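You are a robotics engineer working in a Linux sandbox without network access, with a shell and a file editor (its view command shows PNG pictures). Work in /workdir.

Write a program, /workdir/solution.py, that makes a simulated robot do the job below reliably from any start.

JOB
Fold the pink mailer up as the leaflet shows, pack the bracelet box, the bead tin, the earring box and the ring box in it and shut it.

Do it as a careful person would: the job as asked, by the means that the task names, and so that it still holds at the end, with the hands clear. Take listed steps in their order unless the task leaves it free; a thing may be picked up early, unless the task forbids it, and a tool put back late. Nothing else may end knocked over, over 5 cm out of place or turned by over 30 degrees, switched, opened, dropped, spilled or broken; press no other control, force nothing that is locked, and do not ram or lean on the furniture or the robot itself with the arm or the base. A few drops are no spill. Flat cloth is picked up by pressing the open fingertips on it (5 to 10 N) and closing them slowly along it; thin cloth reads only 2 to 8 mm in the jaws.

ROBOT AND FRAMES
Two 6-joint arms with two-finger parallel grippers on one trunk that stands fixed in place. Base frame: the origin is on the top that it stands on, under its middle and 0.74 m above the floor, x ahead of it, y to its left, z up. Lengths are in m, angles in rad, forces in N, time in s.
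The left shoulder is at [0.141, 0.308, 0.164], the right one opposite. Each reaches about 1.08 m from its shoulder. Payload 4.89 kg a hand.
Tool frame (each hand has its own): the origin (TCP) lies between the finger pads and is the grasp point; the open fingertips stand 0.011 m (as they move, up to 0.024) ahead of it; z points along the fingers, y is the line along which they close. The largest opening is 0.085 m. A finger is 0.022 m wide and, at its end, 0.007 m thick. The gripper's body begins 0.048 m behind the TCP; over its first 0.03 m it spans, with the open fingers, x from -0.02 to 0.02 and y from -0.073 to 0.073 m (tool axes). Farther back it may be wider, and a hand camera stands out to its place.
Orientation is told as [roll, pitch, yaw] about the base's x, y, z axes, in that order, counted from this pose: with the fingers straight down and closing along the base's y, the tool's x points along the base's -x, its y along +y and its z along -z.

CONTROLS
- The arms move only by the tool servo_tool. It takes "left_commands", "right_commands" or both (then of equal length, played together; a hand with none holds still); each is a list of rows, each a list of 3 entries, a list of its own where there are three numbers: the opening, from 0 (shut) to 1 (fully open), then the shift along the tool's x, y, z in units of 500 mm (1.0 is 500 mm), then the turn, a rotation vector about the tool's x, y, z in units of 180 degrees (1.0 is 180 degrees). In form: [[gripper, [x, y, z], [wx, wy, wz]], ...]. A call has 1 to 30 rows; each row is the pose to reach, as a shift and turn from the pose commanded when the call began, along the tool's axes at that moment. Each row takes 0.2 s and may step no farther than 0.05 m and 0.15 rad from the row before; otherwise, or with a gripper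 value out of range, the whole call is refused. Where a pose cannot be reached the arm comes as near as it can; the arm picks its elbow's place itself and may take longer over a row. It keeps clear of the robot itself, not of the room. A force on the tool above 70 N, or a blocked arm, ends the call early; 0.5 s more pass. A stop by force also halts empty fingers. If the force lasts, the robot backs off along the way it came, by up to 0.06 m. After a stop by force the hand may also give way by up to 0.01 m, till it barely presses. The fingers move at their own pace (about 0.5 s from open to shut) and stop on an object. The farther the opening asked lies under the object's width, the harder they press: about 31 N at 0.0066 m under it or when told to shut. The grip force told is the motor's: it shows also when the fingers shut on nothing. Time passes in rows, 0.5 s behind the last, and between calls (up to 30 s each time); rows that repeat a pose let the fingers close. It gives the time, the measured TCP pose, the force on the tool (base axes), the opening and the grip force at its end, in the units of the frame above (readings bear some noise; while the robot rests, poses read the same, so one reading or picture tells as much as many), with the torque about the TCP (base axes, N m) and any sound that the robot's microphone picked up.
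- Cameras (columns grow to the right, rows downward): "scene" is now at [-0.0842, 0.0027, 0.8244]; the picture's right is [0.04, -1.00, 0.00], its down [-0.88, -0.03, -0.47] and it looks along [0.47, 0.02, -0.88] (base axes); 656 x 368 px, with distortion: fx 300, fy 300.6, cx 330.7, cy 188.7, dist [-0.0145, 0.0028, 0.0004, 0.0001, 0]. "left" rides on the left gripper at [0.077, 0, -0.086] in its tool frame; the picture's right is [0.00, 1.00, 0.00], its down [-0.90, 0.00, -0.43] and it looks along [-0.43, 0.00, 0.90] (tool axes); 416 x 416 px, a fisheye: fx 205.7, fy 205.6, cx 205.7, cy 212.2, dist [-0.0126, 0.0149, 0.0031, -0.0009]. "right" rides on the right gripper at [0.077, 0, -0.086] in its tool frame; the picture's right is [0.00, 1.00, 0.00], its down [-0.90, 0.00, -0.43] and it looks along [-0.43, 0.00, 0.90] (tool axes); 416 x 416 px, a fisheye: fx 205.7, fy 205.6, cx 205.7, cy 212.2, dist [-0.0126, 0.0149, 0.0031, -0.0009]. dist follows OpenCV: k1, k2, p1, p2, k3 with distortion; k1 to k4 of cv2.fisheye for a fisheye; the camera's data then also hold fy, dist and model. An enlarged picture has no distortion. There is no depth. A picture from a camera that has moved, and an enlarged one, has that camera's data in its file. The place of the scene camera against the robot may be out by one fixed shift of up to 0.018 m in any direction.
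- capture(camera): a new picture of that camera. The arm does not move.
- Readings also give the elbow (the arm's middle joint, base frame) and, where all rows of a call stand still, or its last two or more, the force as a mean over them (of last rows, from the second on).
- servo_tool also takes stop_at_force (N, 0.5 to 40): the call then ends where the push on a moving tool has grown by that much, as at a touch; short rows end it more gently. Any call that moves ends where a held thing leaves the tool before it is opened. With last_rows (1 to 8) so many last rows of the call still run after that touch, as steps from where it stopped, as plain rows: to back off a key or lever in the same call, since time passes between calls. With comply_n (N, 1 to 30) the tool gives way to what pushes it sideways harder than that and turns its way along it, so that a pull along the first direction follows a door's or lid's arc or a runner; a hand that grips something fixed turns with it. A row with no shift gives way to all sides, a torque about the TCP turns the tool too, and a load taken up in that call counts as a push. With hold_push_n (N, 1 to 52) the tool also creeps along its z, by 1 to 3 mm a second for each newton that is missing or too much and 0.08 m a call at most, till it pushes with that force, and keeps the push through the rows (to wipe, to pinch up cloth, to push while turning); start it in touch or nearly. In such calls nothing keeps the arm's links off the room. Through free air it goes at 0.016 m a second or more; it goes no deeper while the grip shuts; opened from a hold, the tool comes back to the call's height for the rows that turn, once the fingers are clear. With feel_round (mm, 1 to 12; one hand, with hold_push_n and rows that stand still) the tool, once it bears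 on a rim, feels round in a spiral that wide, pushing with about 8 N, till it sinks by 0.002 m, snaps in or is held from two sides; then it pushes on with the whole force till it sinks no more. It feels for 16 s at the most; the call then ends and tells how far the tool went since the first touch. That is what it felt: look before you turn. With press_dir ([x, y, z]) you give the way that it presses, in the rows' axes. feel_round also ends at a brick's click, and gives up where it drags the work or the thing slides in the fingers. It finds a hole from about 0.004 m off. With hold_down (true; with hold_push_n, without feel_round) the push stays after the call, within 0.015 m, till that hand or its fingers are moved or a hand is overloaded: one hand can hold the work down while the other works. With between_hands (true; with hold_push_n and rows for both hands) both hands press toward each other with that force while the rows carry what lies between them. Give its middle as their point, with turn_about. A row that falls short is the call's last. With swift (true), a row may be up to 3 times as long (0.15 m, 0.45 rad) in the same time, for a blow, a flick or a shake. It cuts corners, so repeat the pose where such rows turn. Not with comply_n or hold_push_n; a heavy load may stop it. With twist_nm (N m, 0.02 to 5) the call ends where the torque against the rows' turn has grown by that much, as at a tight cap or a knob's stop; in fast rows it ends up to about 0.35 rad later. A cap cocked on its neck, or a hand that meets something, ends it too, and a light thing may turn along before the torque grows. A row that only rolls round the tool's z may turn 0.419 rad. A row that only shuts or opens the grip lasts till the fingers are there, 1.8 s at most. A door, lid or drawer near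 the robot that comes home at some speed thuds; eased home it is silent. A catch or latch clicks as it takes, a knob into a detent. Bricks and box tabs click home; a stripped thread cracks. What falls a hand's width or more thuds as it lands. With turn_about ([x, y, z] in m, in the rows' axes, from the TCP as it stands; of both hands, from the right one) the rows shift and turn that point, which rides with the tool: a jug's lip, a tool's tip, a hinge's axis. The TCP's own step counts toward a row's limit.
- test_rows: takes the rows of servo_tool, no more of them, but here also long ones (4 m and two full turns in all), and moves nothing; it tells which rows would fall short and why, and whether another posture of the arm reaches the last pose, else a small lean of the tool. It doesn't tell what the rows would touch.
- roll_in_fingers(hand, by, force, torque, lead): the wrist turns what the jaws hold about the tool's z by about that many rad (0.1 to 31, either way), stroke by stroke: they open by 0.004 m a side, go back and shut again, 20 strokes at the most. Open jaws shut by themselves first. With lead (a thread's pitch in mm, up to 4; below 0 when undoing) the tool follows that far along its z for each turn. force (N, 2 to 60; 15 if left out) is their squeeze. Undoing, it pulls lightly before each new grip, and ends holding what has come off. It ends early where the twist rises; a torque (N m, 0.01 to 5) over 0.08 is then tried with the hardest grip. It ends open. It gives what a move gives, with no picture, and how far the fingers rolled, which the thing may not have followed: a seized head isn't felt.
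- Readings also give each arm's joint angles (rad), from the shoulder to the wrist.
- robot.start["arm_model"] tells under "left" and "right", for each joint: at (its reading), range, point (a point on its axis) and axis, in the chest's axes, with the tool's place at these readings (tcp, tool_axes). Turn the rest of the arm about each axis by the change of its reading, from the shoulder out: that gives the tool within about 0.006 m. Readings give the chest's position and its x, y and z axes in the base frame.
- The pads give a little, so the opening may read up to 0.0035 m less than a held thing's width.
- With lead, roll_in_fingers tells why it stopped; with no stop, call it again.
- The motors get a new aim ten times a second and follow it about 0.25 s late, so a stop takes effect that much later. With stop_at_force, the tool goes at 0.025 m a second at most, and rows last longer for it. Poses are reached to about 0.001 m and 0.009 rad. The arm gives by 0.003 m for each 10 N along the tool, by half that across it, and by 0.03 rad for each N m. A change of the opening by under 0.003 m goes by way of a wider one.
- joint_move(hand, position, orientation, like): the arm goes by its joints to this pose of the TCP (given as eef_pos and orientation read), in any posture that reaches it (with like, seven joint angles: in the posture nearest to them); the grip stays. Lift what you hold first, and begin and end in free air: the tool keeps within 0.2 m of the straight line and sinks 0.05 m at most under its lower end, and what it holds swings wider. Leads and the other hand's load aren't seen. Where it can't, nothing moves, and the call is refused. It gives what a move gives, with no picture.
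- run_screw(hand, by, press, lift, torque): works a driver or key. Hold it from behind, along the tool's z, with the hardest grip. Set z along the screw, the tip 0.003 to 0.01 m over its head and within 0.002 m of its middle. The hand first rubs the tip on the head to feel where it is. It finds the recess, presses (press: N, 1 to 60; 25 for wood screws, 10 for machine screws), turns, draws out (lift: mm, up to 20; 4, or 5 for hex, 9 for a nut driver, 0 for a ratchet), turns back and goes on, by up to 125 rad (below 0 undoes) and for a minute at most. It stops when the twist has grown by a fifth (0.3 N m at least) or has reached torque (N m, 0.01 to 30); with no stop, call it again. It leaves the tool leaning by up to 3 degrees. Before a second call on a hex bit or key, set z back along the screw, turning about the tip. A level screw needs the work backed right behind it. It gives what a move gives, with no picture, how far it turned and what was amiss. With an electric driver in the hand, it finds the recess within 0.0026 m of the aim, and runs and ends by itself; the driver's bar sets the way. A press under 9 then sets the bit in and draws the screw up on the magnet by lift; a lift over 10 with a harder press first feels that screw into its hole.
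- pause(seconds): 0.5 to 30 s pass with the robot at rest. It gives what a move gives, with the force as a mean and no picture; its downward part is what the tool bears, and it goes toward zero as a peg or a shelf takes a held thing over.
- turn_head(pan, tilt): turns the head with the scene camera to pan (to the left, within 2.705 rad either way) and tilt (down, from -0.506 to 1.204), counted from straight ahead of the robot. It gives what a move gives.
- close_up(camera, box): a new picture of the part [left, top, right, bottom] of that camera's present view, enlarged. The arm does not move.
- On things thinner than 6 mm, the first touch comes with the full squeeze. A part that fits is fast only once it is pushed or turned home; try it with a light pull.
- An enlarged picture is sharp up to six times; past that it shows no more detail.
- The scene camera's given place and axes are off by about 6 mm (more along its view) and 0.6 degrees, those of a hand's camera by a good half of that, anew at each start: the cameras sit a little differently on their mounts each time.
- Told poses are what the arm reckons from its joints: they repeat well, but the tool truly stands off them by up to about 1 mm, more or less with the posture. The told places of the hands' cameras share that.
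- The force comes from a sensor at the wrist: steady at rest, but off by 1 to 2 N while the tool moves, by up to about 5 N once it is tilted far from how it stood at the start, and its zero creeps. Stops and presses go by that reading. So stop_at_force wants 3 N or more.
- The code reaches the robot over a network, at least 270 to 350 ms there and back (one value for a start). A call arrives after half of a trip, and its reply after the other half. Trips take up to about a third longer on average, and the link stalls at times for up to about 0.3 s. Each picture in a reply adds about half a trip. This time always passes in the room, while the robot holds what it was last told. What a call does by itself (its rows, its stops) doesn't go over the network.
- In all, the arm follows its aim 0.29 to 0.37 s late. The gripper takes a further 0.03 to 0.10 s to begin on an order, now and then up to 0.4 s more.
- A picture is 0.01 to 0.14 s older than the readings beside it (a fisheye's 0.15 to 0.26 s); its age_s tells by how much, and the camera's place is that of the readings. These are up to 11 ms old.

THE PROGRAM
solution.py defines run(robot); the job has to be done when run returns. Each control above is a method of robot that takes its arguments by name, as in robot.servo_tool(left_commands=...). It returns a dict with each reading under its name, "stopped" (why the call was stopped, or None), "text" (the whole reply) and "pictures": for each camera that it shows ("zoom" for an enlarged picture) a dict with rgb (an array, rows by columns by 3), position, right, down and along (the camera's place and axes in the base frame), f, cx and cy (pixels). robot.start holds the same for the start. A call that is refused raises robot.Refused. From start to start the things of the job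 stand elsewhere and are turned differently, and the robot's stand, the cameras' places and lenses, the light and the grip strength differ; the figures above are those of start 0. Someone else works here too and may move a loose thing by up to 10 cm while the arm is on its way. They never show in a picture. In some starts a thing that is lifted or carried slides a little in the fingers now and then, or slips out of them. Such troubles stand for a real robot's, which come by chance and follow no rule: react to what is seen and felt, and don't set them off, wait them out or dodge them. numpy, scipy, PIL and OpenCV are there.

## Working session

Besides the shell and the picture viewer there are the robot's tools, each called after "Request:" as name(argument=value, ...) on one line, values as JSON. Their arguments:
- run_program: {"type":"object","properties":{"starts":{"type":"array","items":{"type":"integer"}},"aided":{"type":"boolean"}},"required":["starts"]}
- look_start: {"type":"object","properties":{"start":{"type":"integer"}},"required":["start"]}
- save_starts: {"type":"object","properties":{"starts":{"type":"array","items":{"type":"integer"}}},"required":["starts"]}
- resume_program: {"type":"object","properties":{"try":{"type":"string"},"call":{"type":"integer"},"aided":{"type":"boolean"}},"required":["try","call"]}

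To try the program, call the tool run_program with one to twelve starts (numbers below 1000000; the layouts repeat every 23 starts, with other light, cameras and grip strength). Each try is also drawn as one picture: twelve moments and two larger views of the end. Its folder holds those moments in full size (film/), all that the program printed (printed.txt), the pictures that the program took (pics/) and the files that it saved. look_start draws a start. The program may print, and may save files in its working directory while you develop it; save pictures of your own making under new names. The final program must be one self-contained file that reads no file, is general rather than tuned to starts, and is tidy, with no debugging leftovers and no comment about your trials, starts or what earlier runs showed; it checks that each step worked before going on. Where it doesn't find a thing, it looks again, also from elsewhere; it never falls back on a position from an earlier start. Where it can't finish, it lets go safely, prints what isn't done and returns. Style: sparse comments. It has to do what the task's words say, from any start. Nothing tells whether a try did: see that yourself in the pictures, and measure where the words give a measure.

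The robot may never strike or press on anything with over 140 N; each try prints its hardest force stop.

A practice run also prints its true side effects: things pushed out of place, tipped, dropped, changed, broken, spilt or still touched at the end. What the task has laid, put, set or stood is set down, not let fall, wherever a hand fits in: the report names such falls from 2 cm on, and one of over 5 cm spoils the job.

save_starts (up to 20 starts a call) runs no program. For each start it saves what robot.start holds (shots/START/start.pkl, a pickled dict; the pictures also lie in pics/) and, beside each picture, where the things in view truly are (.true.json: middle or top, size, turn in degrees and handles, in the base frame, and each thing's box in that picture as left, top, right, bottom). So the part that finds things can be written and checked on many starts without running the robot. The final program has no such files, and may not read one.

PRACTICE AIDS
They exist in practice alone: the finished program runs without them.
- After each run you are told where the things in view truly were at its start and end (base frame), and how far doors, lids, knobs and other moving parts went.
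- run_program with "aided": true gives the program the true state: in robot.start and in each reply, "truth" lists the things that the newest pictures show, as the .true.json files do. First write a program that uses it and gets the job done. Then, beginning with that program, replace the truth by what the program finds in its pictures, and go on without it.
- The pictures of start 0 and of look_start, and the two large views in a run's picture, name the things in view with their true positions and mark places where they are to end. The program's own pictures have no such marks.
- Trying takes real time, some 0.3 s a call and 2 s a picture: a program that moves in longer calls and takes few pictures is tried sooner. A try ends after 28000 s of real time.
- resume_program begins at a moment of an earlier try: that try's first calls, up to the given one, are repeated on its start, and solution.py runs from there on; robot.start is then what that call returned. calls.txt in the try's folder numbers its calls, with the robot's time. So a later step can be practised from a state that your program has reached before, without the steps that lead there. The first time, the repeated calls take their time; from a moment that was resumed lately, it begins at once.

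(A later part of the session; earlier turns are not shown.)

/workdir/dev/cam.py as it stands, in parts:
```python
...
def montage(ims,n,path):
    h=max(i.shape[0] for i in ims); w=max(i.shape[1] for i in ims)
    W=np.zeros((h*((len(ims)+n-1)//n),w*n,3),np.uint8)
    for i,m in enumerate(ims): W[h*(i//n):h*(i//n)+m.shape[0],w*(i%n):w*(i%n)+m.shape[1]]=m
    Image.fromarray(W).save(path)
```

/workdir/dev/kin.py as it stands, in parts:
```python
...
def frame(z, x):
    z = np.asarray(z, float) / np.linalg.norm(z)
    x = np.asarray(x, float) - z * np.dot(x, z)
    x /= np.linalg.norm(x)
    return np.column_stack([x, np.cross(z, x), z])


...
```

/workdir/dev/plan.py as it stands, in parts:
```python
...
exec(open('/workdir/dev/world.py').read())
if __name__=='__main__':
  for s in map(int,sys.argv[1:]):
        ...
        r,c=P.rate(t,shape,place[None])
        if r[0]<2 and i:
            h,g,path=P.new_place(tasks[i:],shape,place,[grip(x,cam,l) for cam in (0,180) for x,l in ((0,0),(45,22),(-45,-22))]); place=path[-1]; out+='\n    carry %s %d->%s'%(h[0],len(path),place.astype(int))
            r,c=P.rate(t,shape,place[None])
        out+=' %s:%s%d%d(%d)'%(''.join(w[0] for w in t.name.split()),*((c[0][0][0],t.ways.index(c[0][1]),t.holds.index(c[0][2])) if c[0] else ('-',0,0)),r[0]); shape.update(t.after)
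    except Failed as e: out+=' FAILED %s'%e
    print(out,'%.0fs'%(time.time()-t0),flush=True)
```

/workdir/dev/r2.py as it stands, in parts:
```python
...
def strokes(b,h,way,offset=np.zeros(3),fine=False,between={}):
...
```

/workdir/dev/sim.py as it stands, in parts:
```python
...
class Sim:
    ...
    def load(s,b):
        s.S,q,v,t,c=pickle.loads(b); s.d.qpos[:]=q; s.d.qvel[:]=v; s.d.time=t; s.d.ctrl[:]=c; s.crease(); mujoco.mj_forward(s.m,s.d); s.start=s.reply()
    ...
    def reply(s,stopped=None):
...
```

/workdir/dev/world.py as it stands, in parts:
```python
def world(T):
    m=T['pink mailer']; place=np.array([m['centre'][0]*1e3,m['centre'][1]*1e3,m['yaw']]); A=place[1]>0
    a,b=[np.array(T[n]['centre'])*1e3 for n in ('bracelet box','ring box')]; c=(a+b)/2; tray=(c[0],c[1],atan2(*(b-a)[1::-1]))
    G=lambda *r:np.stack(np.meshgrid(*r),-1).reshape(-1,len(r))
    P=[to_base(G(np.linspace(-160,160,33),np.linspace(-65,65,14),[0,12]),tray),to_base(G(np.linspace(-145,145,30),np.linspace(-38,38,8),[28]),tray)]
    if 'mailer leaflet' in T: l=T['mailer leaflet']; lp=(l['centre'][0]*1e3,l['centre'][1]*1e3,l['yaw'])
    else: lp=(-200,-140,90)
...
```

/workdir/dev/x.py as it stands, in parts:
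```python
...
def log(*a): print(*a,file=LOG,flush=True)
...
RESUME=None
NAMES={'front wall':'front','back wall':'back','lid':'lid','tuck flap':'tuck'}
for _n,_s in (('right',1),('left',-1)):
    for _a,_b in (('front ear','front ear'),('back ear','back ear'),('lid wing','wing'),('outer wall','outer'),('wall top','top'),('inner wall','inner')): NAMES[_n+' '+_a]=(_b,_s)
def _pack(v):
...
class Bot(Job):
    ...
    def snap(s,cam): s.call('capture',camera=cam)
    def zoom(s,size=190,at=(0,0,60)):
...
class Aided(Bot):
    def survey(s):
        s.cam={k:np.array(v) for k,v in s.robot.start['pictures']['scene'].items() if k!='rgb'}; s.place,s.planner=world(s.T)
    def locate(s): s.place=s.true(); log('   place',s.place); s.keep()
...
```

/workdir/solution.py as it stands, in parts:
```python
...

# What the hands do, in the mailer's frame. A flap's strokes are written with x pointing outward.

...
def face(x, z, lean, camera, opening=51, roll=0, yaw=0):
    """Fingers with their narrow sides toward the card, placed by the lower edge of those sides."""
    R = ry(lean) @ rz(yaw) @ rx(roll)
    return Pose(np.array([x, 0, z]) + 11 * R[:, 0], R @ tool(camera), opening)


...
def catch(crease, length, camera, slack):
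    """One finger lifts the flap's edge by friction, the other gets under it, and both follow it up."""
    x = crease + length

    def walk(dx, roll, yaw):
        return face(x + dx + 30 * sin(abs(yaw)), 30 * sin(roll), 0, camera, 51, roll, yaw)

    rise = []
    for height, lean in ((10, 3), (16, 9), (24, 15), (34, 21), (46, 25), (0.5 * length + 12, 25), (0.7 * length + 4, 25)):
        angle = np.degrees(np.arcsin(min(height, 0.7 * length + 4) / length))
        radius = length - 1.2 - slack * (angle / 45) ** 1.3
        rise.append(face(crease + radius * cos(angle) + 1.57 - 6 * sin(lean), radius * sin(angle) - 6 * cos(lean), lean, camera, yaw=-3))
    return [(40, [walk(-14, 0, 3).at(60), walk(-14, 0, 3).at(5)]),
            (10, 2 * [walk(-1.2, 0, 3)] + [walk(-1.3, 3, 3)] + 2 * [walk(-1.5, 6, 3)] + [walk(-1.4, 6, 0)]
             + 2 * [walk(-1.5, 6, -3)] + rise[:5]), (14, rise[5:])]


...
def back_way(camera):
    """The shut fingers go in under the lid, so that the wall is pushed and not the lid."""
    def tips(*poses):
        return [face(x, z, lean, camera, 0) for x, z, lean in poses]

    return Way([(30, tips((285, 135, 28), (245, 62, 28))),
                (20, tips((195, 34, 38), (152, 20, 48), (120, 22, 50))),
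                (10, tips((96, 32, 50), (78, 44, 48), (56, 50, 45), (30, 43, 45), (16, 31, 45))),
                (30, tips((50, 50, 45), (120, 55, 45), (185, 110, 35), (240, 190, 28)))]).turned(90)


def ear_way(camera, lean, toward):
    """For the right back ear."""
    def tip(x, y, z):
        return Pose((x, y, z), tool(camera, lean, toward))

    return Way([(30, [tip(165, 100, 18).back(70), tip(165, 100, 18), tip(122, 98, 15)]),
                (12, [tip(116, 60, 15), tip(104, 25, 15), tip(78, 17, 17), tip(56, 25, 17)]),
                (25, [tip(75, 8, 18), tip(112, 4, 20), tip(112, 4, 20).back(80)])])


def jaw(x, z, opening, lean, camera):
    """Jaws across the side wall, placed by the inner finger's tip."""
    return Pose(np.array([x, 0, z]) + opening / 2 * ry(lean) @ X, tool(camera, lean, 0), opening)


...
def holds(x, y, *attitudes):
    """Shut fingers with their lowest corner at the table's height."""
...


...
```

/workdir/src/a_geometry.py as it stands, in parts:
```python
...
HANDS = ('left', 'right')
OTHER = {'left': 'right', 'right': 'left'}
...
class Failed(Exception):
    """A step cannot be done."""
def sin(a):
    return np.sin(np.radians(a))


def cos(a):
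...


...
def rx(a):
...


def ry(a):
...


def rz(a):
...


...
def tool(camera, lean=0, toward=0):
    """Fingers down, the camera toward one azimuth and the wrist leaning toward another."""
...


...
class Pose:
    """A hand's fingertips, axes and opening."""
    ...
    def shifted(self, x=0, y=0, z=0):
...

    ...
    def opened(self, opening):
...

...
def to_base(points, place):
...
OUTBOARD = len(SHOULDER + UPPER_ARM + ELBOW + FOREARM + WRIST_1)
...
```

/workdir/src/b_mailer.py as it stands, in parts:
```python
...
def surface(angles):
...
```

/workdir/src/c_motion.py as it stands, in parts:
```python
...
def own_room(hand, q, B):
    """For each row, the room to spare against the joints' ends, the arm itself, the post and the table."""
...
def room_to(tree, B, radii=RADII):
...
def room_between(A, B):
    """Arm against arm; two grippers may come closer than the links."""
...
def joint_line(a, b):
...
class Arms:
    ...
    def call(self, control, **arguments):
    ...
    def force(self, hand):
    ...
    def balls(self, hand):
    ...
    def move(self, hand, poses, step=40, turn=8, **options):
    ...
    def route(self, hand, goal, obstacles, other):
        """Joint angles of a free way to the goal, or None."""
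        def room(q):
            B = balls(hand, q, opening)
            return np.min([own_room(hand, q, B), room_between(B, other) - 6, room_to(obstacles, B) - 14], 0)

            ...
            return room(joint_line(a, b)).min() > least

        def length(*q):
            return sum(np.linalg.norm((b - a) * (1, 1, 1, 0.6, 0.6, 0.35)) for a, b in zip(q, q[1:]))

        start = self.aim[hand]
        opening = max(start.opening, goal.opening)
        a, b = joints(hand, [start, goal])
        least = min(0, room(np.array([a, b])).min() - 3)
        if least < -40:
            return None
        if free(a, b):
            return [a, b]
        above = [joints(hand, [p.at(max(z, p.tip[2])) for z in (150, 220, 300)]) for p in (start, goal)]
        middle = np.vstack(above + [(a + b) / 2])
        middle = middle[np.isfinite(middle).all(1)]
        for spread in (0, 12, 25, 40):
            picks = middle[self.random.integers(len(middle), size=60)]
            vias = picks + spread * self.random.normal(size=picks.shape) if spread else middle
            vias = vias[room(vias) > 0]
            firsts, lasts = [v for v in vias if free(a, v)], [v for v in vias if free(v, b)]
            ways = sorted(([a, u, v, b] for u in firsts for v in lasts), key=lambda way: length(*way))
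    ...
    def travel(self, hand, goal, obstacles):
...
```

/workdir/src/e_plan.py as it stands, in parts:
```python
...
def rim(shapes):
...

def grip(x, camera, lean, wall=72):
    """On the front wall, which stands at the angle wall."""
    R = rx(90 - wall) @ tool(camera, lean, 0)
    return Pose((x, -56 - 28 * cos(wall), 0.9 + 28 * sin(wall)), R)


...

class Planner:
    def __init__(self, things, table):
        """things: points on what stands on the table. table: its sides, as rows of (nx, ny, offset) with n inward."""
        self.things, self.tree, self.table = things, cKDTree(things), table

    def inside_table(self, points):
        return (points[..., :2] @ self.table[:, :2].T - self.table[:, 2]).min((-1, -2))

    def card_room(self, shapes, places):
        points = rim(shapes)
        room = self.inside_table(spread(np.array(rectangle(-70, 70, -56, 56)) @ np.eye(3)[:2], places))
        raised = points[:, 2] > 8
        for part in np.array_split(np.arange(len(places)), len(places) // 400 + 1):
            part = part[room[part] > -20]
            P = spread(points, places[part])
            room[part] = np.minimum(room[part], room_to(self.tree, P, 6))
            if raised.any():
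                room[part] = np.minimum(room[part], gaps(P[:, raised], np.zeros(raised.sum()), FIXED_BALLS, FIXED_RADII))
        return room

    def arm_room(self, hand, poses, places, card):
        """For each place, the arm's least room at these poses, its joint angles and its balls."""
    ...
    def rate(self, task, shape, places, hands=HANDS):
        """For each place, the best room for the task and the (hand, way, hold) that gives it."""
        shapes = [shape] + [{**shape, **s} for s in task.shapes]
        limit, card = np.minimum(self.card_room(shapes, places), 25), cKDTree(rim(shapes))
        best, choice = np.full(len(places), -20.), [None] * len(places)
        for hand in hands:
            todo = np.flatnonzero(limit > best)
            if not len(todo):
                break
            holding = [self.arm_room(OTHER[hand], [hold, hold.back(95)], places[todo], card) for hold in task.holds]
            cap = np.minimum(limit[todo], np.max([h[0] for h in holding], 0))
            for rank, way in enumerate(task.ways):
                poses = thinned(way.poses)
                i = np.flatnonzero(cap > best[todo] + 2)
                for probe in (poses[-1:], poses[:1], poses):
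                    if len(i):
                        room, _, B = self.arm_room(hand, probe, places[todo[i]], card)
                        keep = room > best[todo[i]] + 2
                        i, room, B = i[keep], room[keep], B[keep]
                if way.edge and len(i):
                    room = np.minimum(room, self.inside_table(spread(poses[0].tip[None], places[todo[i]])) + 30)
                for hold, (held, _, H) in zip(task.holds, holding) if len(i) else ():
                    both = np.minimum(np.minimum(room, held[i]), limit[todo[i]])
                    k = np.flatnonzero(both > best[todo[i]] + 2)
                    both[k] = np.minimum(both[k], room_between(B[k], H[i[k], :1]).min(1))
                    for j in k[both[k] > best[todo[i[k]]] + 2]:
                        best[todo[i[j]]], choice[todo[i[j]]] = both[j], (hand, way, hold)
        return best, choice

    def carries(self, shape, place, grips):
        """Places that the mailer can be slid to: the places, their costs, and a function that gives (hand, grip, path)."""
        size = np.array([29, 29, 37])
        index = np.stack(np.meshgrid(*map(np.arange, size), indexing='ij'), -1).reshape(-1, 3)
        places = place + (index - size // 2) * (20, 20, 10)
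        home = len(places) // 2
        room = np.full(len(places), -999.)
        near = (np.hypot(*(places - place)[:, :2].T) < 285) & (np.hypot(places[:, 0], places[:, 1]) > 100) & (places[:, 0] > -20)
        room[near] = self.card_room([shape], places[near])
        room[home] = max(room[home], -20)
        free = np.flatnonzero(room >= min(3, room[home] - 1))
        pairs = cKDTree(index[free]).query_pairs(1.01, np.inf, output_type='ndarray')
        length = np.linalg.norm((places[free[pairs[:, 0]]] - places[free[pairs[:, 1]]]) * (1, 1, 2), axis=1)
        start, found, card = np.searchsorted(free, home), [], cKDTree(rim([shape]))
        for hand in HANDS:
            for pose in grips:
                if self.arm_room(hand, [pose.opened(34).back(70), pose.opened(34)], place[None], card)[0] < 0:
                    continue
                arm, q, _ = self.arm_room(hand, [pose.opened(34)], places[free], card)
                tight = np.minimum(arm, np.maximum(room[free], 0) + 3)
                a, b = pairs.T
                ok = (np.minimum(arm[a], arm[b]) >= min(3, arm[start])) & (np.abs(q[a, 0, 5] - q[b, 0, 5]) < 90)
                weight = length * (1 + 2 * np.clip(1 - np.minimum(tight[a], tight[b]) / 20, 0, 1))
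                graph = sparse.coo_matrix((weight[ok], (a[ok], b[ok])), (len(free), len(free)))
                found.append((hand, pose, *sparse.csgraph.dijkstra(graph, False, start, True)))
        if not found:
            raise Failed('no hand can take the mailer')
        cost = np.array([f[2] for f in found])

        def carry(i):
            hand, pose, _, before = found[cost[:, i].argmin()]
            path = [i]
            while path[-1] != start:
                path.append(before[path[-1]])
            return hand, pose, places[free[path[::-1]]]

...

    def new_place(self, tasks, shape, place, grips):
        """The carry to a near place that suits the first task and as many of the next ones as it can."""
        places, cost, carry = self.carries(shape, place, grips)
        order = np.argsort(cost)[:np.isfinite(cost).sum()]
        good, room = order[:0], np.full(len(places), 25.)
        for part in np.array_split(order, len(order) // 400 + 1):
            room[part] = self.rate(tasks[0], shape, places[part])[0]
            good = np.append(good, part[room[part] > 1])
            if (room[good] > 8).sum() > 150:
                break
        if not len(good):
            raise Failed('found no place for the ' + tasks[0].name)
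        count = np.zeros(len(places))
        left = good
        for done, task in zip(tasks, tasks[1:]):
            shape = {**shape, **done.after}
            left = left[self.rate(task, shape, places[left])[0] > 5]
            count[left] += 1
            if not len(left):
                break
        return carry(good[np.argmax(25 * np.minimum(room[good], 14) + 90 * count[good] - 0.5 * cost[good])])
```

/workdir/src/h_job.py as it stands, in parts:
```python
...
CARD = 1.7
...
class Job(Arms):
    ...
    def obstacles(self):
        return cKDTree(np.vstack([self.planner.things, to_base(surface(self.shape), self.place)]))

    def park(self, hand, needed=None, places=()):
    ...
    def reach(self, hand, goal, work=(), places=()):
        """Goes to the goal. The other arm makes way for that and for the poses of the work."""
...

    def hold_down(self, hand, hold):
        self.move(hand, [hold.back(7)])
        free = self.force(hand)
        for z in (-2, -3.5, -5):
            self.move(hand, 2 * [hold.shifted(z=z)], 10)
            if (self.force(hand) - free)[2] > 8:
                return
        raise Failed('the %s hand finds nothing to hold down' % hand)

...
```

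```bash
cd /workdir && cut -c1-170 runs/021_start12/log.txt | tail -n 14; echo; cut -c1-150 runs/021_start58/log.txt | sed -n '/^54 /,/^74 /p' | grep -v place;  ls runs/021_start58/pics runs/021_start12/pics runs/021_start12/film; dev/py - <<'E'
from cam import *
import glob
ims=[cv2.resize(np.array(Image.open(f).convert('RGB')),(656,368)) for f in sorted(glob.glob('runs/021_start58/pics/*zoom.png'))+glob.glob('runs/021_start12/pics/*zoom.png')]
montage(ims,2,'m1.png')
E
```

```text
56 do t116/265 [-0 -4 1 -1] bw=153 lbe=-26 rbe=-26 | r[-0.7 19.4 18.5] F[-1.7  4.3 22.1] w0
57 do t118/270 [-0 -4 1 -1] bw=156 lbe=-36 rbe=-36 | r[-0.6 18.8 16.6] F[-2.3  4.2 23.1] w0
58 do t119/273 [-0 -5 1 -1] bw=143 lbe=-17 rbe=-17 | r[-0.9 23.7 23.5] F[ 0.9 -0.3  3.2] w0
59 strokes t123/280 [-0 -5 1 -1] bw=84 | r[ -1.3 249.5 184.9] F[-0.2 -0.5  0.6] w0
   place [ 307. -121.   92.]
61 travel t126/292 [-3 -96 1 2] bw=72 lbe=-13 l=-26 | r[-49.5   0.3  94.7] F[-0.4  0.7  0.4] w0
    > 3.43 times; it has an f, cx and cy of its own
62 hold_down t128/296 [-2 -59 49 2]60 bw=70 lbe=-0 l=-13 rbe=-0 | r[-27.2  -0.   10.5] F[-0.8  0.9  1.8] w0
63 hold_down t129/300 [-2 -58 50 2]60 bw=60 l=-0 | r[-26.6   0.2   4.3] F[-2.5  3.  11.3] w0
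64 travel t134/313 [-2 -58 50 2]60 fw=84 row=2 | l[203.2 -86.2  75.6] F[-0.7 -1.5 -1.2] w0
65 perform t136/318 [-24 -66 21 12]21 bw=21 riw=-70 row=50 rwt=-36 | l[123.4 -99.   16.8] F[ 4.9 -7.3  3. ] w0
66 perform t139/328 [-35 -45 13 42]13 bw=37 fw=92 lbe=-5 l=-15 rfe=-52 riw=-88 row=57 rwt=-24 | l[ 84.5 -21.3  20.9] F[ 0.4  0.8 -1.3] w0
    > stopped in row 13 (right hand): the force on the tool passed its limit at 70 N (the readings are from after the stop); the commanded pose is now the measured one
FAILED a move fell short: stopped in row 13 (right hand): the force on the tool passed its limit at 70 N (the readings are from after the stop); the commanded pose is now

54 do t110/254 [2 -5 1 -1] bw=143 lbe=-14 rbe=-14 | r[-0.  24.3 23.3] F[ 0.9 -1.8  4.1] w0
55 strokes t114/260 [1 -5 1 -1] bw=81 | r[ -1.1 250.1 185.1] F[ 0.8 -1.5  1.4] w0
57 travel t117/272 [0 0 1 0] lbe=-10 | r[-50.3   0.5  95.2] F[ 0.7  0.5 -0.9] w0
    > 3.44 times; it has an f, cx and cy of its own
58 hold_down t119/274 [0 0 1 0]  | r[-26.6   0.5  10. ] F[ 1.4  1.  -1.2] w0
59 hold_down t120/277 [0 0 1 0]  | r[-26.3   0.9   4.3] F[-2.5  3.1 10.9] w0
60 travel t125/288 [1 -0 1 0]  | l[202.6 -86.1  75.3] F[ 0.4  0.6 -0.1] w0
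61 perform t127/294 [1 -0 1 0]  | l[122.1 -97.9  15. ] F[ 0.9  0.4 -0.1] w0
62 perform t131/306 [1 -0 1 0] rbe=-10 rfe=143 | l[ 55.9 -24.4  16.7] F[1.3 0.5 0. ] w0
63 perform t133/312 [1 -0 1 0] fw=78 | l[155.6  12.   85.4] F[ 0.9  0.5 -0.4] w0
64 perform t135/314 [1 -0 1 0] rfe=73 | r[-49.9   0.4  94.3] F[ 1.4 -0.2 -1.6] w0
65 travel t136/317 [0 0 1 0]  | r[-49.9   1.   94.6] F[ 2.2 -0.6 -1.1] w0
66 hold_down t138/319 [0 0 1 0]  | r[-27.1   0.8   9.9] F[1.2 0.8 0.3] w0
67 hold_down t139/322 [0 0 1 0]  | r[-25.9   0.8   4.1] F[-1.9  3.5 11.8] w0
68 travel t142/329 [0 0 1 0]  | l[202.6  86.4  75.2] F[ 1.3 -0.1 -1.1] w0
69 perform t145/335 [0 0 1 0]  | l[122.3  98.4  14.8] F[ 1.1  0.4 -0.3] w0
70 perform t148/345 [0 0 1 0] bw=79 fw=76 rbe=144 | l[56.9 25.  17.5] F[ 1.7  0.1 -0.1] w0
71 perform t151/352 [0 0 1 0] rbe=74 rfe=57 | l[155.8 -11.1  85.3] F[ 0.7 -0.1 -0.4] w0
72 perform t153/357 [0 0 1 0]  | r[-50.1   0.5  94.3] F[ 0.9  0.5 -1.2] w0
side room 38.97325734134341 (-45, 180, -20)
73 travel t154/358 [0 0 1 0]  | r[-69.  -77.1  91.8] F[ 1.5  1.6 -1.7] w34
74 side t156/360 [0 0 1 0]  | r[-45.4 -62.1  28.3] F[ 1.1  0.7 -1.9] w34
runs/021_start12/film:
00_0s.png
01_12s.png
02_23s.png
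03_34s.png
04_49s.png
05_60s.png
06_73s.png
07_90s.png
08_103s.png
09_116s.png
10_129s.png
11_139s.png

runs/021_start12/pics:
000_left.json
000_left.png
000_right.json
000_right.png
000_scene.json
000_scene.png
079_zoom.json
079_zoom.png

runs/021_start58/pics:
000_left.json
000_left.png
000_right.json
000_right.png
000_scene.json
000_scene.png
075_zoom.json
075_zoom.png
124_zoom.json
124_zoom.png
130_zoom.json
130_zoom.png
```

View /workdir/m1.png

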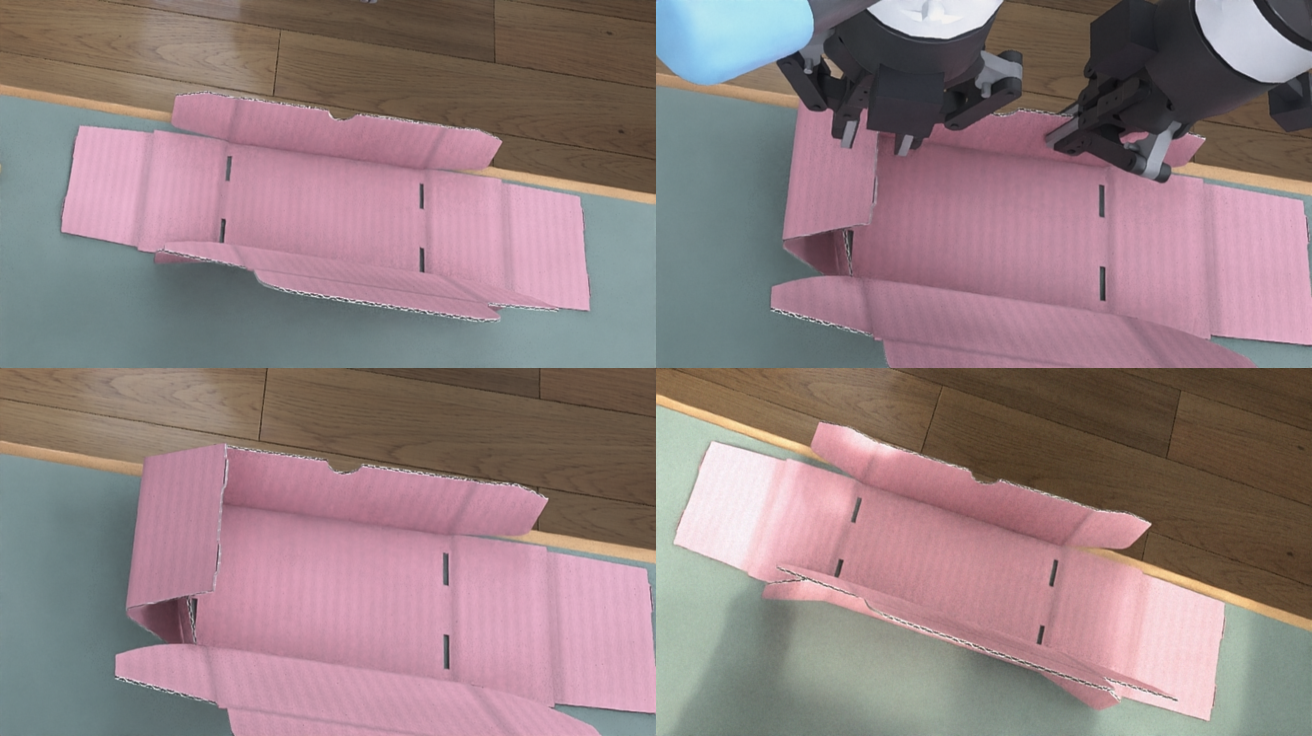

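```bash
cd /workdir
cat > src/d_steps.py <<'E'


# What the hands do, in the mailer's frame. A flap's strokes are written with x pointing outward.

class Stroke:
    """Poses that are played in rows of the given length. The kind tells what is done besides."""

    def __init__(self, step, poses, kind=None):
        self.step, self.poses, self.kind = step, poses, kind


class Way:
    """The strokes of one hand."""

    def __init__(self, *strokes):
        self.strokes = strokes
        self.poses = [p for stroke in strokes for p in stroke.poses]

    def mapped(self, change):
        return Way(*[Stroke(s.step, [change(p) for p in s.poses], s.kind) for s in self.strokes])

    def placed(self, place):
        return self.mapped(lambda p: p.placed(place))

    def mirrored(self, sx=1, sy=1):
        return self.mapped(lambda p: p.mirrored(sx, sy))


def face(x, z, lean, camera, opening=51, roll=0, yaw=0):
    """Fingers with their narrow sides toward the card, placed by the lower edge of those sides."""
    R = ry(lean) @ rz(yaw) @ rx(roll)
    return Pose(np.array([x, 0, z]) + 11 * R[:, 0], R @ tool(camera), opening)


def behind(crease, radius, angle, lean, camera, opening=51):
    return face(crease + radius * cos(angle), radius * sin(angle), lean, camera, opening)


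def touching(x, y, z, R, opening=0):
    """Fingers with their lowest corner at the height z."""
    return Pose((x, y, z + np.abs(R[2, :2]) @ (11, 7 + opening / 2)), R, opening)


def overfold(angle, lean, camera, opening):
    """Presses a wall over to this angle with the fingers' lowest edge."""
    R = tool(camera, lean, 0)
    half = 11 if camera % 180 == 0 else 7
    return touching(56 + 47 * cos(angle) + 0.85 * sin(angle) - half * cos(lean), 0,
                    0.85 + 47 * sin(angle) - 0.85 * cos(angle), R).opened(opening)


def catch(crease, length, camera, slack):
    """One finger lifts the flap's edge by friction, the other gets under it, and both follow it up."""
    x = crease + length

    def walk(dx, roll, yaw):
        return face(x + dx + 30 * sin(abs(yaw)), 30 * sin(roll), 0, camera, 51, roll, yaw)

    rise = []
    for height, lean in ((10, 3), (16, 9), (24, 15), (34, 21), (46, 25), (0.5 * length + 12, 25), (0.7 * length + 4, 25)):
        angle = np.degrees(np.arcsin(min(height, 0.7 * length + 4) / length))
        radius = length - 1.2 - slack * (angle / 45) ** 1.3
        rise.append(face(crease + radius * cos(angle) + 1.57 - 6 * sin(lean), radius * sin(angle) - 6 * cos(lean),
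                         lean, camera, yaw=-3))
    lift = 2 * [walk(-1.2, 0, 3)] + [walk(-1.3, 3, 3)] + 2 * [walk(-1.5, 6, 3)] + [walk(-1.4, 6, 0)] + 2 * [walk(-1.5, 6, -3)]
    return [Stroke(40, [walk(-14, 0, 3).at(60), walk(-14, 0, 3).at(5)]),
            Stroke(10, lift + rise[:5], 'edge'), Stroke(14, rise[5:])]


FRONT_OVER, BACK_OVER = 147, 158


def front_way(x, camera, lean):
    swing = [behind(56, r, a, l, camera) for r, a, l in ((50, 62, 27), (48, 90, lean), (48, 118, lean), (48, 138, lean))]
    return Way(*catch(56, 61.7, camera, 0), Stroke(10, swing), Stroke(6, [overfold(FRONT_OVER, lean, camera, 51)], 'press'),
               Stroke(25, [face(50, 56, lean, camera), face(72, 100, lean, camera)])).placed((x, 0, -90))


def lid_way(x, camera):
    swing = ((214, 58), (212, 72), (212, 90), (212, 104), (212, 116), (212, 100), (214, 84), (255, 80))
    return Way(*catch(56, 228.6, camera, 6), Stroke(25, [behind(56, r, a, 25, camera) for r, a in swing])).placed((x, 0, 90))


def back_way(x, camera):
    """The shut fingers go in under the lid, so that the wall is pushed and not the lid."""
    def tips(*poses):
        return [face(u, z, lean, camera, 0) for u, z, lean in poses]

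    return Way(Stroke(30, tips((285, 135, 28), (245, 62, 28))),
               Stroke(20, tips((195, 34, 38), (152, 20, 48), (120, 22, 50))),
               Stroke(10, tips((96, 32, 50), (78, 44, 48), (56, 50, 45), (30, 43, 45), (14, 33, 45))),
               Stroke(6, [overfold(146, 45, camera, 0)], 'alone'), Stroke(6, [overfold(BACK_OVER, 45, camera, 0)], 'press'),
               Stroke(12, tips((14, 36, 45), (50, 50, 45))),
               Stroke(30, tips((120, 55, 45), (185, 110, 35), (235, 170, 28)))).placed((x, 0, 90))


def ear_way(camera, lean, toward):
    """For the right back ear."""
    def tip(x, y, z):
        return Pose((x, y, z), tool(camera, lean, toward))

    return Way(Stroke(30, [tip(165, 102, 18).back(70), tip(165, 102, 18), tip(122, 100, 15)]),
               Stroke(12, [tip(116, 60, 15), tip(104, 25, 15), tip(78, 17, 17), tip(56, 25, 17)]),
               Stroke(25, [tip(75, 8, 18), tip(112, 4, 20), tip(112, 4, 20).back(80)]))


def outer_way(camera):
    return Way(*catch(85.8, 129.9, camera, 14), Stroke(14, [behind(85.8, 108, a, 25, camera) for a in (60, 76, 92)]),
               Stroke(25, [behind(85.8, r, a, 25, camera) for r, a in ((110, 72), (150, 66))]))


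def jaw(x, z, opening, lean, camera):
    """Jaws across the side wall, placed by the inner finger's tip."""
    return Pose(np.array([x, 0, z]) + opening / 2 * ry(lean) @ X, tool(camera, lean, 0), opening)


def inner_way(camera):
    shut = Pose((83.3, 0, 30), tool(camera))
    return Way(Stroke(25, [jaw(x, z, 50, 25, camera) for x, z in ((225, 110), (200, 70), (165, 62))]),
               Stroke(15, [jaw(x, z, 50, 25, camera) for x, z in ((120, 80), (95, 92))]),
               Stroke(10, [jaw(72, 92, 50, 25, camera), jaw(50, 72, 42, 25, camera)], 'upright'),
               Stroke(8, [jaw(52, 50, 36, 15, camera)]), Stroke(6, [jaw(62, 35, 25, 5, camera)]),
               Stroke(6, [jaw(79, 30, 8, 0, camera)] + 3 * [shut]),
               Stroke(25, [shut.opened(25), shut.opened(25).at(100)]))


def shove_way(camera, lean, by):
    """Pushes the flat mailer to its left, at the back ear, which is in line with its weight."""
    def tip(x, z):
        return touching(x, 63, z, tool(camera, lean, 90))

    return Way(Stroke(40, [tip(115, 5).back(70), tip(115, 5)]),
               Stroke(8, [tip(152, 0), tip(142 - by, 0)], 'table'), Stroke(30, [tip(146 - by, 1), tip(146 - by, 5).back(70)]))


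class Press:
    """The other hand holds the work down with its shut fingers."""

    def __init__(self, x, y, camera, lean, toward, side=1):
        self.pose = touching(x, y, 0, tool(camera, lean, toward)).mirrored(side)
        self.poses = [self.pose, self.pose.back(95)]


class Pinch:
    """A hand has the front wall between its fingers."""

    def __init__(self, x, camera, lean):
        self.x, self.R = x, tool(camera, lean, 0)
        self.poses = [self.at(90), self.at(78).opened(34).back(70)]

    def at(self, wall):
        return Pose((self.x, -56 - 28 * cos(wall), 0.9 + 28 * sin(wall)), rx(90 - wall) @ self.R)


GRIPS = [Pinch(x, camera, lean) for camera in (0, 180) for x, lean in ((0, 0), (45, 22), (-45, -22))]


class Task:
    """A piece of work: the ways to do it, the other hand's holds, the shapes that the card takes and is left in."""

    def __init__(self, name, ways, holds, shapes, after):
        self.name, self.ways, self.holds, self.shapes, self.after = name, ways, holds, shapes, after


def folding_tasks():
    walls = [
        Task('front wall', [front_way(x, camera, lean) for x in (0, 44, -44) for camera in (0, 180) for lean in (25, 42)],
             [Press(0, 40, *a) for a in ((90, 22, 90), (90, 4, 90), (30, 25, 60), (150, 25, 120))],
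             [{'front': a} for a in (25, 45, 90, 140)], {'front': 80}),
        Task('lid', [lid_way(x, camera) for x in (0, 18, -18) for camera in (0, 180)],
             [Press(0, -4, -90, 28, -90)] + [Press(35, 2, -70, 35, -55, s) for s in (1, -1)],
             [{'back': a} for a in (15, 35, 60, 90, 115)], {'back': 42, 'lid': 0}),
        Task('back wall', [back_way(x, camera) for x in (0, 45, -45) for camera in (90, -90)],
             [Press(0, -23, -90, 13, -90)] + [Press(25, -22, -90, 26, -32, s) for s in (1, -1)],
             [{'back': 90}, {'back': 125}, {'back': 158, 'lid': -22}], {'back': 85, 'lid': -22})]
    ears, outer, inner = [], [], []
    for s, side in ((1, 'right '), (-1, 'left ')):
        aside = [Press(-25, 0, 180, 15, 180, s)] + [Press(-15, 0, *a, s) for a in ((-135, 20, -150), (-90, 18, 180), (135, 28, 165))]
        ways = [ear_way(*a) for a in ((-45, 35, -20), (-90, 33, 0), (0, 35, 0), (180, 35, 0), (-135, 33, -20), (90, 36, 0))]
        for ear, sy in (('front ear', -1), ('back ear', 1)):
            ears.append(Task(side + ear, [way.mirrored(s, sy) for way in ways], aside, [{(ear, s): -20}], {(ear, s): 73}))
        outer.append(Task(side + 'outer wall', [outer_way(camera).mirrored(s) for camera in (0, 180)], aside,
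                          [{('outer', s): a} for a in (15, 40, 65, 90)], {('outer', s): 48}))
        inner.append(Task(side + 'inner wall', [inner_way(camera).mirrored(s) for camera in (-90,)],
                          [Pinch(-s * x, camera, -s * lean) for camera in (0, 180) for x, lean in ((35, 0), (40, 20))],
                          [{('outer', s): 90}], {(part, s): 90 for part in ('outer', 'top', 'inner', 'front ear', 'back ear')}))
    return walls + ears[:2] + outer[:1] + ears[2:] + outer[1:] + inner
E
python3 - <<'E'
s=open('/workdir/src/e_plan.py').read()
a=s.index("def grip("); b=s.index("class Planner"); s=s[:a]+s[b:]
s=s.replace("def card_room(self, shapes, places):\n        points = rim(shapes)\n","def card_room(self, shapes, places, sliding=False):\n        points = rim(shapes)\n        points = points[sliding | (points[:, 2] > 8) | (np.abs(points[:, :2]).max(1) < 60)]\n")
s=s.replace("self.card_room([shape], places[near])","self.card_room([shape], places[near], True)")
s=s.replace("[hold, hold.back(95)], places[todo], card)","hold.poses, places[todo], card)")
s=s.replace("if way.edge and len(i):","if way.strokes[1].kind == 'edge' and len(i):")
s=s.replace("def carries(self, shape, place, grips):","def carries(self, shape, place):").replace("self.carries(shape, place, grips)","self.carries(shape, place)").replace("def new_place(self, tasks, shape, place, grips):","def new_place(self, tasks, shape, place):")
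s=s.replace('''            for pose in grips:
''','''            for grip in GRIPS:
                pose = grip.at(shape['front'])
''').replace("found.append((hand, pose,","found.append((hand, grip,").replace("hand, pose, _, before =","hand, grip, _, before =").replace("return hand, pose, places","return hand, grip, places")
s+='''
    def shove(self, task, place):
        """The hand and the way that push the flat mailer to where the task has most room, or None."""
        steps = np.array([s * by for by in range(12, 80, 8) for s in (1, -1)])
        places = np.array([(*to_base((-by, 0, 0), place)[:2], place[2]) for by in steps])
        lying = self.card_room([{}], np.vstack([places, place]), True)
        room = np.minimum(self.rate(task, {}, places)[0], np.where(lying[:-1] > min(0, lying[-1] - 3), 25, -20))
        card = cKDTree(rim([{}]))
        for i in np.argsort(0.02 * np.abs(steps) - np.minimum(room, 12))[:(room > 0).sum()]:
            ways = [shove_way(camera, lean, abs(steps[i])).mirrored(np.sign(steps[i])) for camera in (90, -90) for lean in (20, 35)]
            rooms = {(hand, way): self.arm_room(hand, way.poses, place[None], card)[0][0] for hand in HANDS for way in ways}
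            if max(rooms.values()) > 0:
                return *max(rooms, key=rooms.get), places[i]
        return None
'''
open('/workdir/src/e_plan.py','w').write(s)

s=open('/workdir/src/c_motion.py').read()
a=s.index("        def room(q):"); b=s.index("        def length(")
s=s[:a]+'''        def plain_room(B, q):
            return np.min([own_room(hand, q, B), room_between(B, other) - 6, room_to(obstacles, B) - 16], 0)

        def room(q):
            """What the ends lack in room is forgiven only near them."""
            B = balls(hand, q, opening)
            away = np.linalg.norm(B[:, None] - ends, axis=-1)[..., OUTBOARD:].max(-1)
            return plain_room(B, q) + np.maximum(lack - 0.15 * np.maximum(away - 25, 0), 0).max(1)

        def free(a, b):
            return room(joint_line(a, b)).min() > 0

'''+s[b:]
s=s.replace('''        least = min(0, room(np.array([a, b])).min() - 3)
        if least < -40:
''','''        ends = balls(hand, np.array([a, b]), opening)
        lack = 4 - plain_room(ends, np.array([a, b]))
        if lack.max() > 45:
''').replace("for z in (150, 220, 300)]) for p in (start, goal)]","for z in (150, 220, 300)] + [p.back(70), p.back(160)])\n                 for p in (start, goal)]")
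open('/workdir/src/c_motion.py','w').write(s)

s=open('/workdir/src/h_job.py').read()
s=s.replace('''        return cKDTree(np.vstack([self.planner.things, to_base(surface(self.shape), self.place)]))
''','''        """What stands on the table, and the mailer with some play in its lid."""
        back = self.shape.get('back', 0)
        card = [surface({**self.shape, 'back': back + play}) for play in ((-8, 0, 8) if back else (0,))]
        return cKDTree(np.vstack([self.planner.things, to_base(np.vstack(card), self.place)]))
''')
s=s[:s.index("    def hold_down")]+'''    def hold_down(self, hand, pose):
        self.move(hand, [pose.back(7)])
        free = self.force(hand)
        for z in (-3, -4.5, -6):
            self.move(hand, 2 * [pose.shifted(z=z)], 10)
            if (self.force(hand) - free)[2] > 9:
                return
        raise Failed('the %s hand finds nothing to hold down' % hand)

    def take_wall(self, hand, grip):
        pose = grip.at(self.shape['front']).placed(self.place)
        self.move(hand, [pose.opened(34)], 25)
        self.move(hand, 3 * [pose], 10)
        if not 0.5 < self.pose(hand).opening < 5:
            raise Failed('the %s hand missed the front wall' % hand)

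    def let_go(self, hand, hold, by=95):
        if isinstance(hold, Press):
            pose = hold.pose.placed(self.place)
            self.move(hand, [pose.back(5), pose.back(by)])
        else:
            pose = self.aim[hand].opened(30)
            self.move(hand, [pose, pose, pose.back(70)], 30)

    def feel_table(self, hand):
        """Presses on the flat card under the fingers. Returns how much higher the table is than the arm reckons."""
        level = touching(*self.aim[hand].tip[:2], 0, self.aim[hand].R, self.aim[hand].opening)
        self.move(hand, 2 * [level.shifted(z=-1)], 10)
        return self.pose(hand).tip[2] - level.tip[2] - CARD + 0.2

    def feel_edge(self, hand, touch):
        """How far a flat flap's edge lies from where the pose touch expects it."""
        out = (touch.tip - self.aim[hand].tip) * (1, 1, 0)
        out /= np.linalg.norm(out)
        z = self.feel_table(hand) + 0.3
        for start in (4, 10):
            outside = touch.shifted(*((1.2 + start) * out))
            self.move(hand, [self.aim[hand].at(6), outside.at(6), outside.at(z), outside.at(z)], 20)
            if self.pose(hand).tip[2] < z + 0.9:
                break
        free = self.force(hand)
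        for d in np.arange(start - 1, -8, -1):
            self.move(hand, [touch.shifted(*((1.2 + d) * out)).at(z)])
            push = (self.force(hand) - free) @ out
            if push > 1.4:
                return (d + push / 4) * out + z * Z
        raise Failed('felt no edge')

    def press_to(self, hand, pose, step):
        """Goes on down until the fingers are at the pose's height in spite of the arm's give."""
        aim = pose.shifted(z=-2)
        for _ in range(4):
            self.move(hand, [aim, aim], step)
            short = self.pose(hand).tip[2] - pose.tip[2]
            if short < 0.7 or self.force(hand)[2] > 35:
                break
            aim = aim.shifted(z=-min(1.3 * short, 5))

    def follow(self, hand, way, hold=None):
        """Plays the strokes. Returns what was heard and told."""
        helper, offset, text = OTHER[hand], np.zeros(3), ''
        for stroke in way.strokes:
            if stroke.kind == 'edge':
                offset = self.feel_edge(hand, stroke.poses[0])
            elif stroke.kind == 'table':
                offset = (self.feel_table(hand) + 0.1) * Z
                self.move(hand, [self.aim[hand].shifted(z=7), stroke.poses[0].shifted(z=6)], 20)
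            elif stroke.kind == 'alone':
                self.let_go(helper, hold, 235)
                hold = None
            elif stroke.kind == 'upright' and isinstance(hold, Pinch):
                self.move(helper, [hold.at(90).placed(self.place)], 10, 4)
            poses = [p.shifted(*offset) for p in stroke.poses]
            if stroke.kind == 'press':
                self.press_to(hand, poses[0], stroke.step)
            else:
                text += self.move(hand, poses, stroke.step)
        if hold:
            self.let_go(helper, hold)
        return text

    def perform(self, hand, way, hold):
        helper, way = OTHER[hand], way.placed(self.place)
        held, above = (p.placed(self.place) for p in hold.poses)
        self.reach(helper, above, [held])
        if not self.travel(hand, way.poses[0], self.obstacles()):
            self.reach(hand, way.poses[0])
            self.reach(helper, above)
        if isinstance(hold, Press):
            self.hold_down(helper, held)
        else:
            self.take_wall(helper, hold)
        return self.follow(hand, way, hold)

    def carry(self, hand, grip, path):
        """Slides the mailer along the path by its front wall."""
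        along = [grip.at(self.shape['front']).placed(place) for place in path]
        self.reach(hand, along[0].opened(34).back(70), along, path)
        self.take_wall(hand, grip)
        self.move(hand, [p.shifted(z=3) for p in along] + along[-1:], 30, 6)
        self.place = path[-1]
        self.let_go(hand, grip)

    def make_room(self, tasks):
        if self.shape:
            return self.carry(*self.planner.new_place(tasks, self.shape, self.place))
        shove = self.planner.shove(tasks[0], self.place)
        if shove:
            hand, way = shove[0], shove[1].placed(self.place)
            self.reach(hand, way.poses[0], way.poses)
            self.follow(hand, way)
            self.place = shove[2]

    def fold(self, tasks):
        task = tasks[0]
        room, choice = self.planner.rate(task, self.shape, self.place[None])
        if room[0] < 2:
            self.make_room(tasks)
            self.locate()
            room, choice = self.planner.rate(task, self.shape, self.place[None])
        if choice[0] is None:
            raise Failed('no room for the ' + task.name)
        self.perform(*choice[0])
        self.shape.update(task.after)
        self.locate()
'''
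open('/workdir/src/h_job.py','w').write(s)
s=open('/workdir/dev/x.py').read()
s=s.replace("s.place,s.planner=world(s.T)","""
        if 'mailer leaflet' not in s.T and not hasattr(s.robot,'solids'):
            head=s.reply['head pan, tilt']; s.call('turn_head',pan=-2.3,tilt=1.1); s.snap('scene'); s.call('turn_head',pan=head[0],tilt=head[1]); log([(n,t.get('centre'),t.get('yaw'),t.get('size')) for n,t in s.T.items() if 'leaflet' in n or 'shirt' in n])
        s.place,s.planner=world(s.T)""")
open('/workdir/dev/x.py','w').write(s)
s=open('/workdir/dev/plan.py').read()
a=s.index("        if r[0]<2 and i:"); b=s.index("        out+=' %s:")
s=s[:a]+'''        if r[0]<2 and i:
            h,g,path=P.new_place(tasks[i:],shape,place); place=path[-1]; out+='\\n    carry %s %d->%s'%(h[0],len(path),place.astype(int))
        elif r[0]<2:
            sh=P.shove(t,place)
            if sh: place=sh[2]; out+=' shove %s->%s'%(sh[0][0],place.astype(int))
        r,c=P.rate(t,shape,place[None])
'''+s[b:]
s=s.replace("out+=' %s:%s%d%d(%d)'%(''.join(w[0] for w in t.name.split()),*((c[0][0][0],t.ways.index(c[0][1]),t.holds.index(c[0][2])) if c[0] else ('-',0,0)),r[0]); shape.update(t.after)","out+=' %s:%s%d%d(%d)'%(''.join(w[0] for w in t.name.split()),*((c[0][0][0],t.ways.index(c[0][1]),t.holds.index(c[0][2])) if c[0] else ('-',0,0)),r[0]); shape.update(t.after)\n        if ONLY and i+1>=ONLY: break").replace("if __name__","import os; ONLY=int(os.environ.get('N',0))\nif __name__")
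open('/workdir/dev/plan.py','w').write(s)
E
python3 -c "
import pickle; print(pickle.load(open('shots/12/start.pkl','rb')).keys())"; N=1 dev/py dev/plan.py 1 3 5 6 7 9 10 11 13 15 17 18 20 21 0 8 19;  (timeout 500 dev/py dev/plan.py 12 7 > /tmp/p1.txt 2>&1 &) ; timeout 500 dev/py dev/plan.py 6 13 > /tmp/p2.txt 2>&1; sleep 12; cat /tmp/p1.txt /tmp/p2.txt
```

```text
dict_keys(['stopped', 'text', 'clock', 'left_eef_pos', 'left_orientation', 'left_wrist_force', 'left_ft_torque', 'left_grip_width', 'left_grasp_force', 'left_joint angles', 'left_elbow', 'right_eef_pos', 'right_orientation', 'right_wrist_force', 'right_ft_torque', 'right_grip_width', 'right_grasp_force', 'right_joint angles', 'right_elbow', 'chest position', 'chest axes', 'head pan, tilt', 'pictures', 'arm_model'])
1 [  56  175 -106] fw:l00(4) 0s
3 [ 41 151 -83] shove r->[ 34 202 -83] fw:l00(14) 0s
5 [ 96 150 -95] shove l->[ 99 185 -95] fw:l40(12) 0s
6 [ 98 136 -87] shove l->[ 94 195 -87] fw:l00(9) 0s
7 [ 43 153 -78] shove r->[ 30 211 -78] fw:l42(19) 0s
9 [ 45 180 -87] shove r->[ 43 199 -87] fw:l00(15) 0s
10 [ 45 178 -72] shove l->[ 31 219 -72] fw:l02(17) 0s
11 [ 94 168 -83] shove l->[ 89 203 -83] fw:l00(10) 0s
13 [ 44 156 -96] shove r->[ 47 191 -96] fw:l00(14) 0s
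15 [ 74 153 -85] shove l->[ 69 204 -85] fw:l00(11) 0s
17 [  71  172 -111] fw:l40(7) 0s
18 [ 78 163 -60] shove l->[ 47 214 -60] fw:l02(12) 0s
20 [ 85 157 -73] shove l->[ 67 214 -73] fw:l00(12) 0s
21 [ 73 159 -81] shove l->[ 64 210 -81] fw:l00(13) 0s
0 [ 221 -152  120] fw:l01(0) 0s
8 [ 234 -122   89] fw:l00(25) 0s
19 [ 217 -123   87] fw:l00(25) 0s
12 [ 247 -132   93] fw:l01(25)
    carry l 4->[ 307 -112   93] l:r40(13) bw:r00(13) rfe:l00(13) rbe:l40(13) row:l00(13) lfe:r20(13)
    carry l 4->[ 267 -132  123] lbe:r40(15) low:r00(25) riw:l01(15) liw:r00(18) 23s
7 [ 43 153 -78] shove r->[ 30 211 -78] fw:l42(19)
    carry l 19->[230 211 102] l:l41(17) bw:l50(9)
    carry r 10->[ 90 211  12] rfe:r41(17) rbe:r01(16) row:r11(17) lfe:l00(17) lbe:l10(17)
    carry r 13->[ 250  151 -108] low:l00(16) riw:r02(5) liw:l00(16) 18s
6 [ 98 136 -87] shove l->[ 94 195 -87] fw:l00(9)
    carry r 5->[ 114  155 -127] l:r21(16) bw:r01(15)
    carry r 5->[ 114  215 -167] rfe:l10(25) rbe:l40(5) row:l00(6) lfe:r13(9) lbe:r13(8) low:r13(9)
    carry r 2->[ 114  195 -167] riw:l01(16)
    carry r 7->[ 234  135 -117] liw:l00(13) 58s
13 [ 44 156 -96] shove r->[ 47 191 -96] fw:l00(14)
    carry r 16->[ 187  231 -246] l:l22(14) bw:l10(14)
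    carry r 7->[ 127  151 -186] rfe:l00(25) rbe:l10(9) row:l00(14) lfe:r43(18) lbe:r43(18) low:r13(2) riw:l01(20)
    carry r 7->[ 207   31 -216] liw:r00(15) 27s
```

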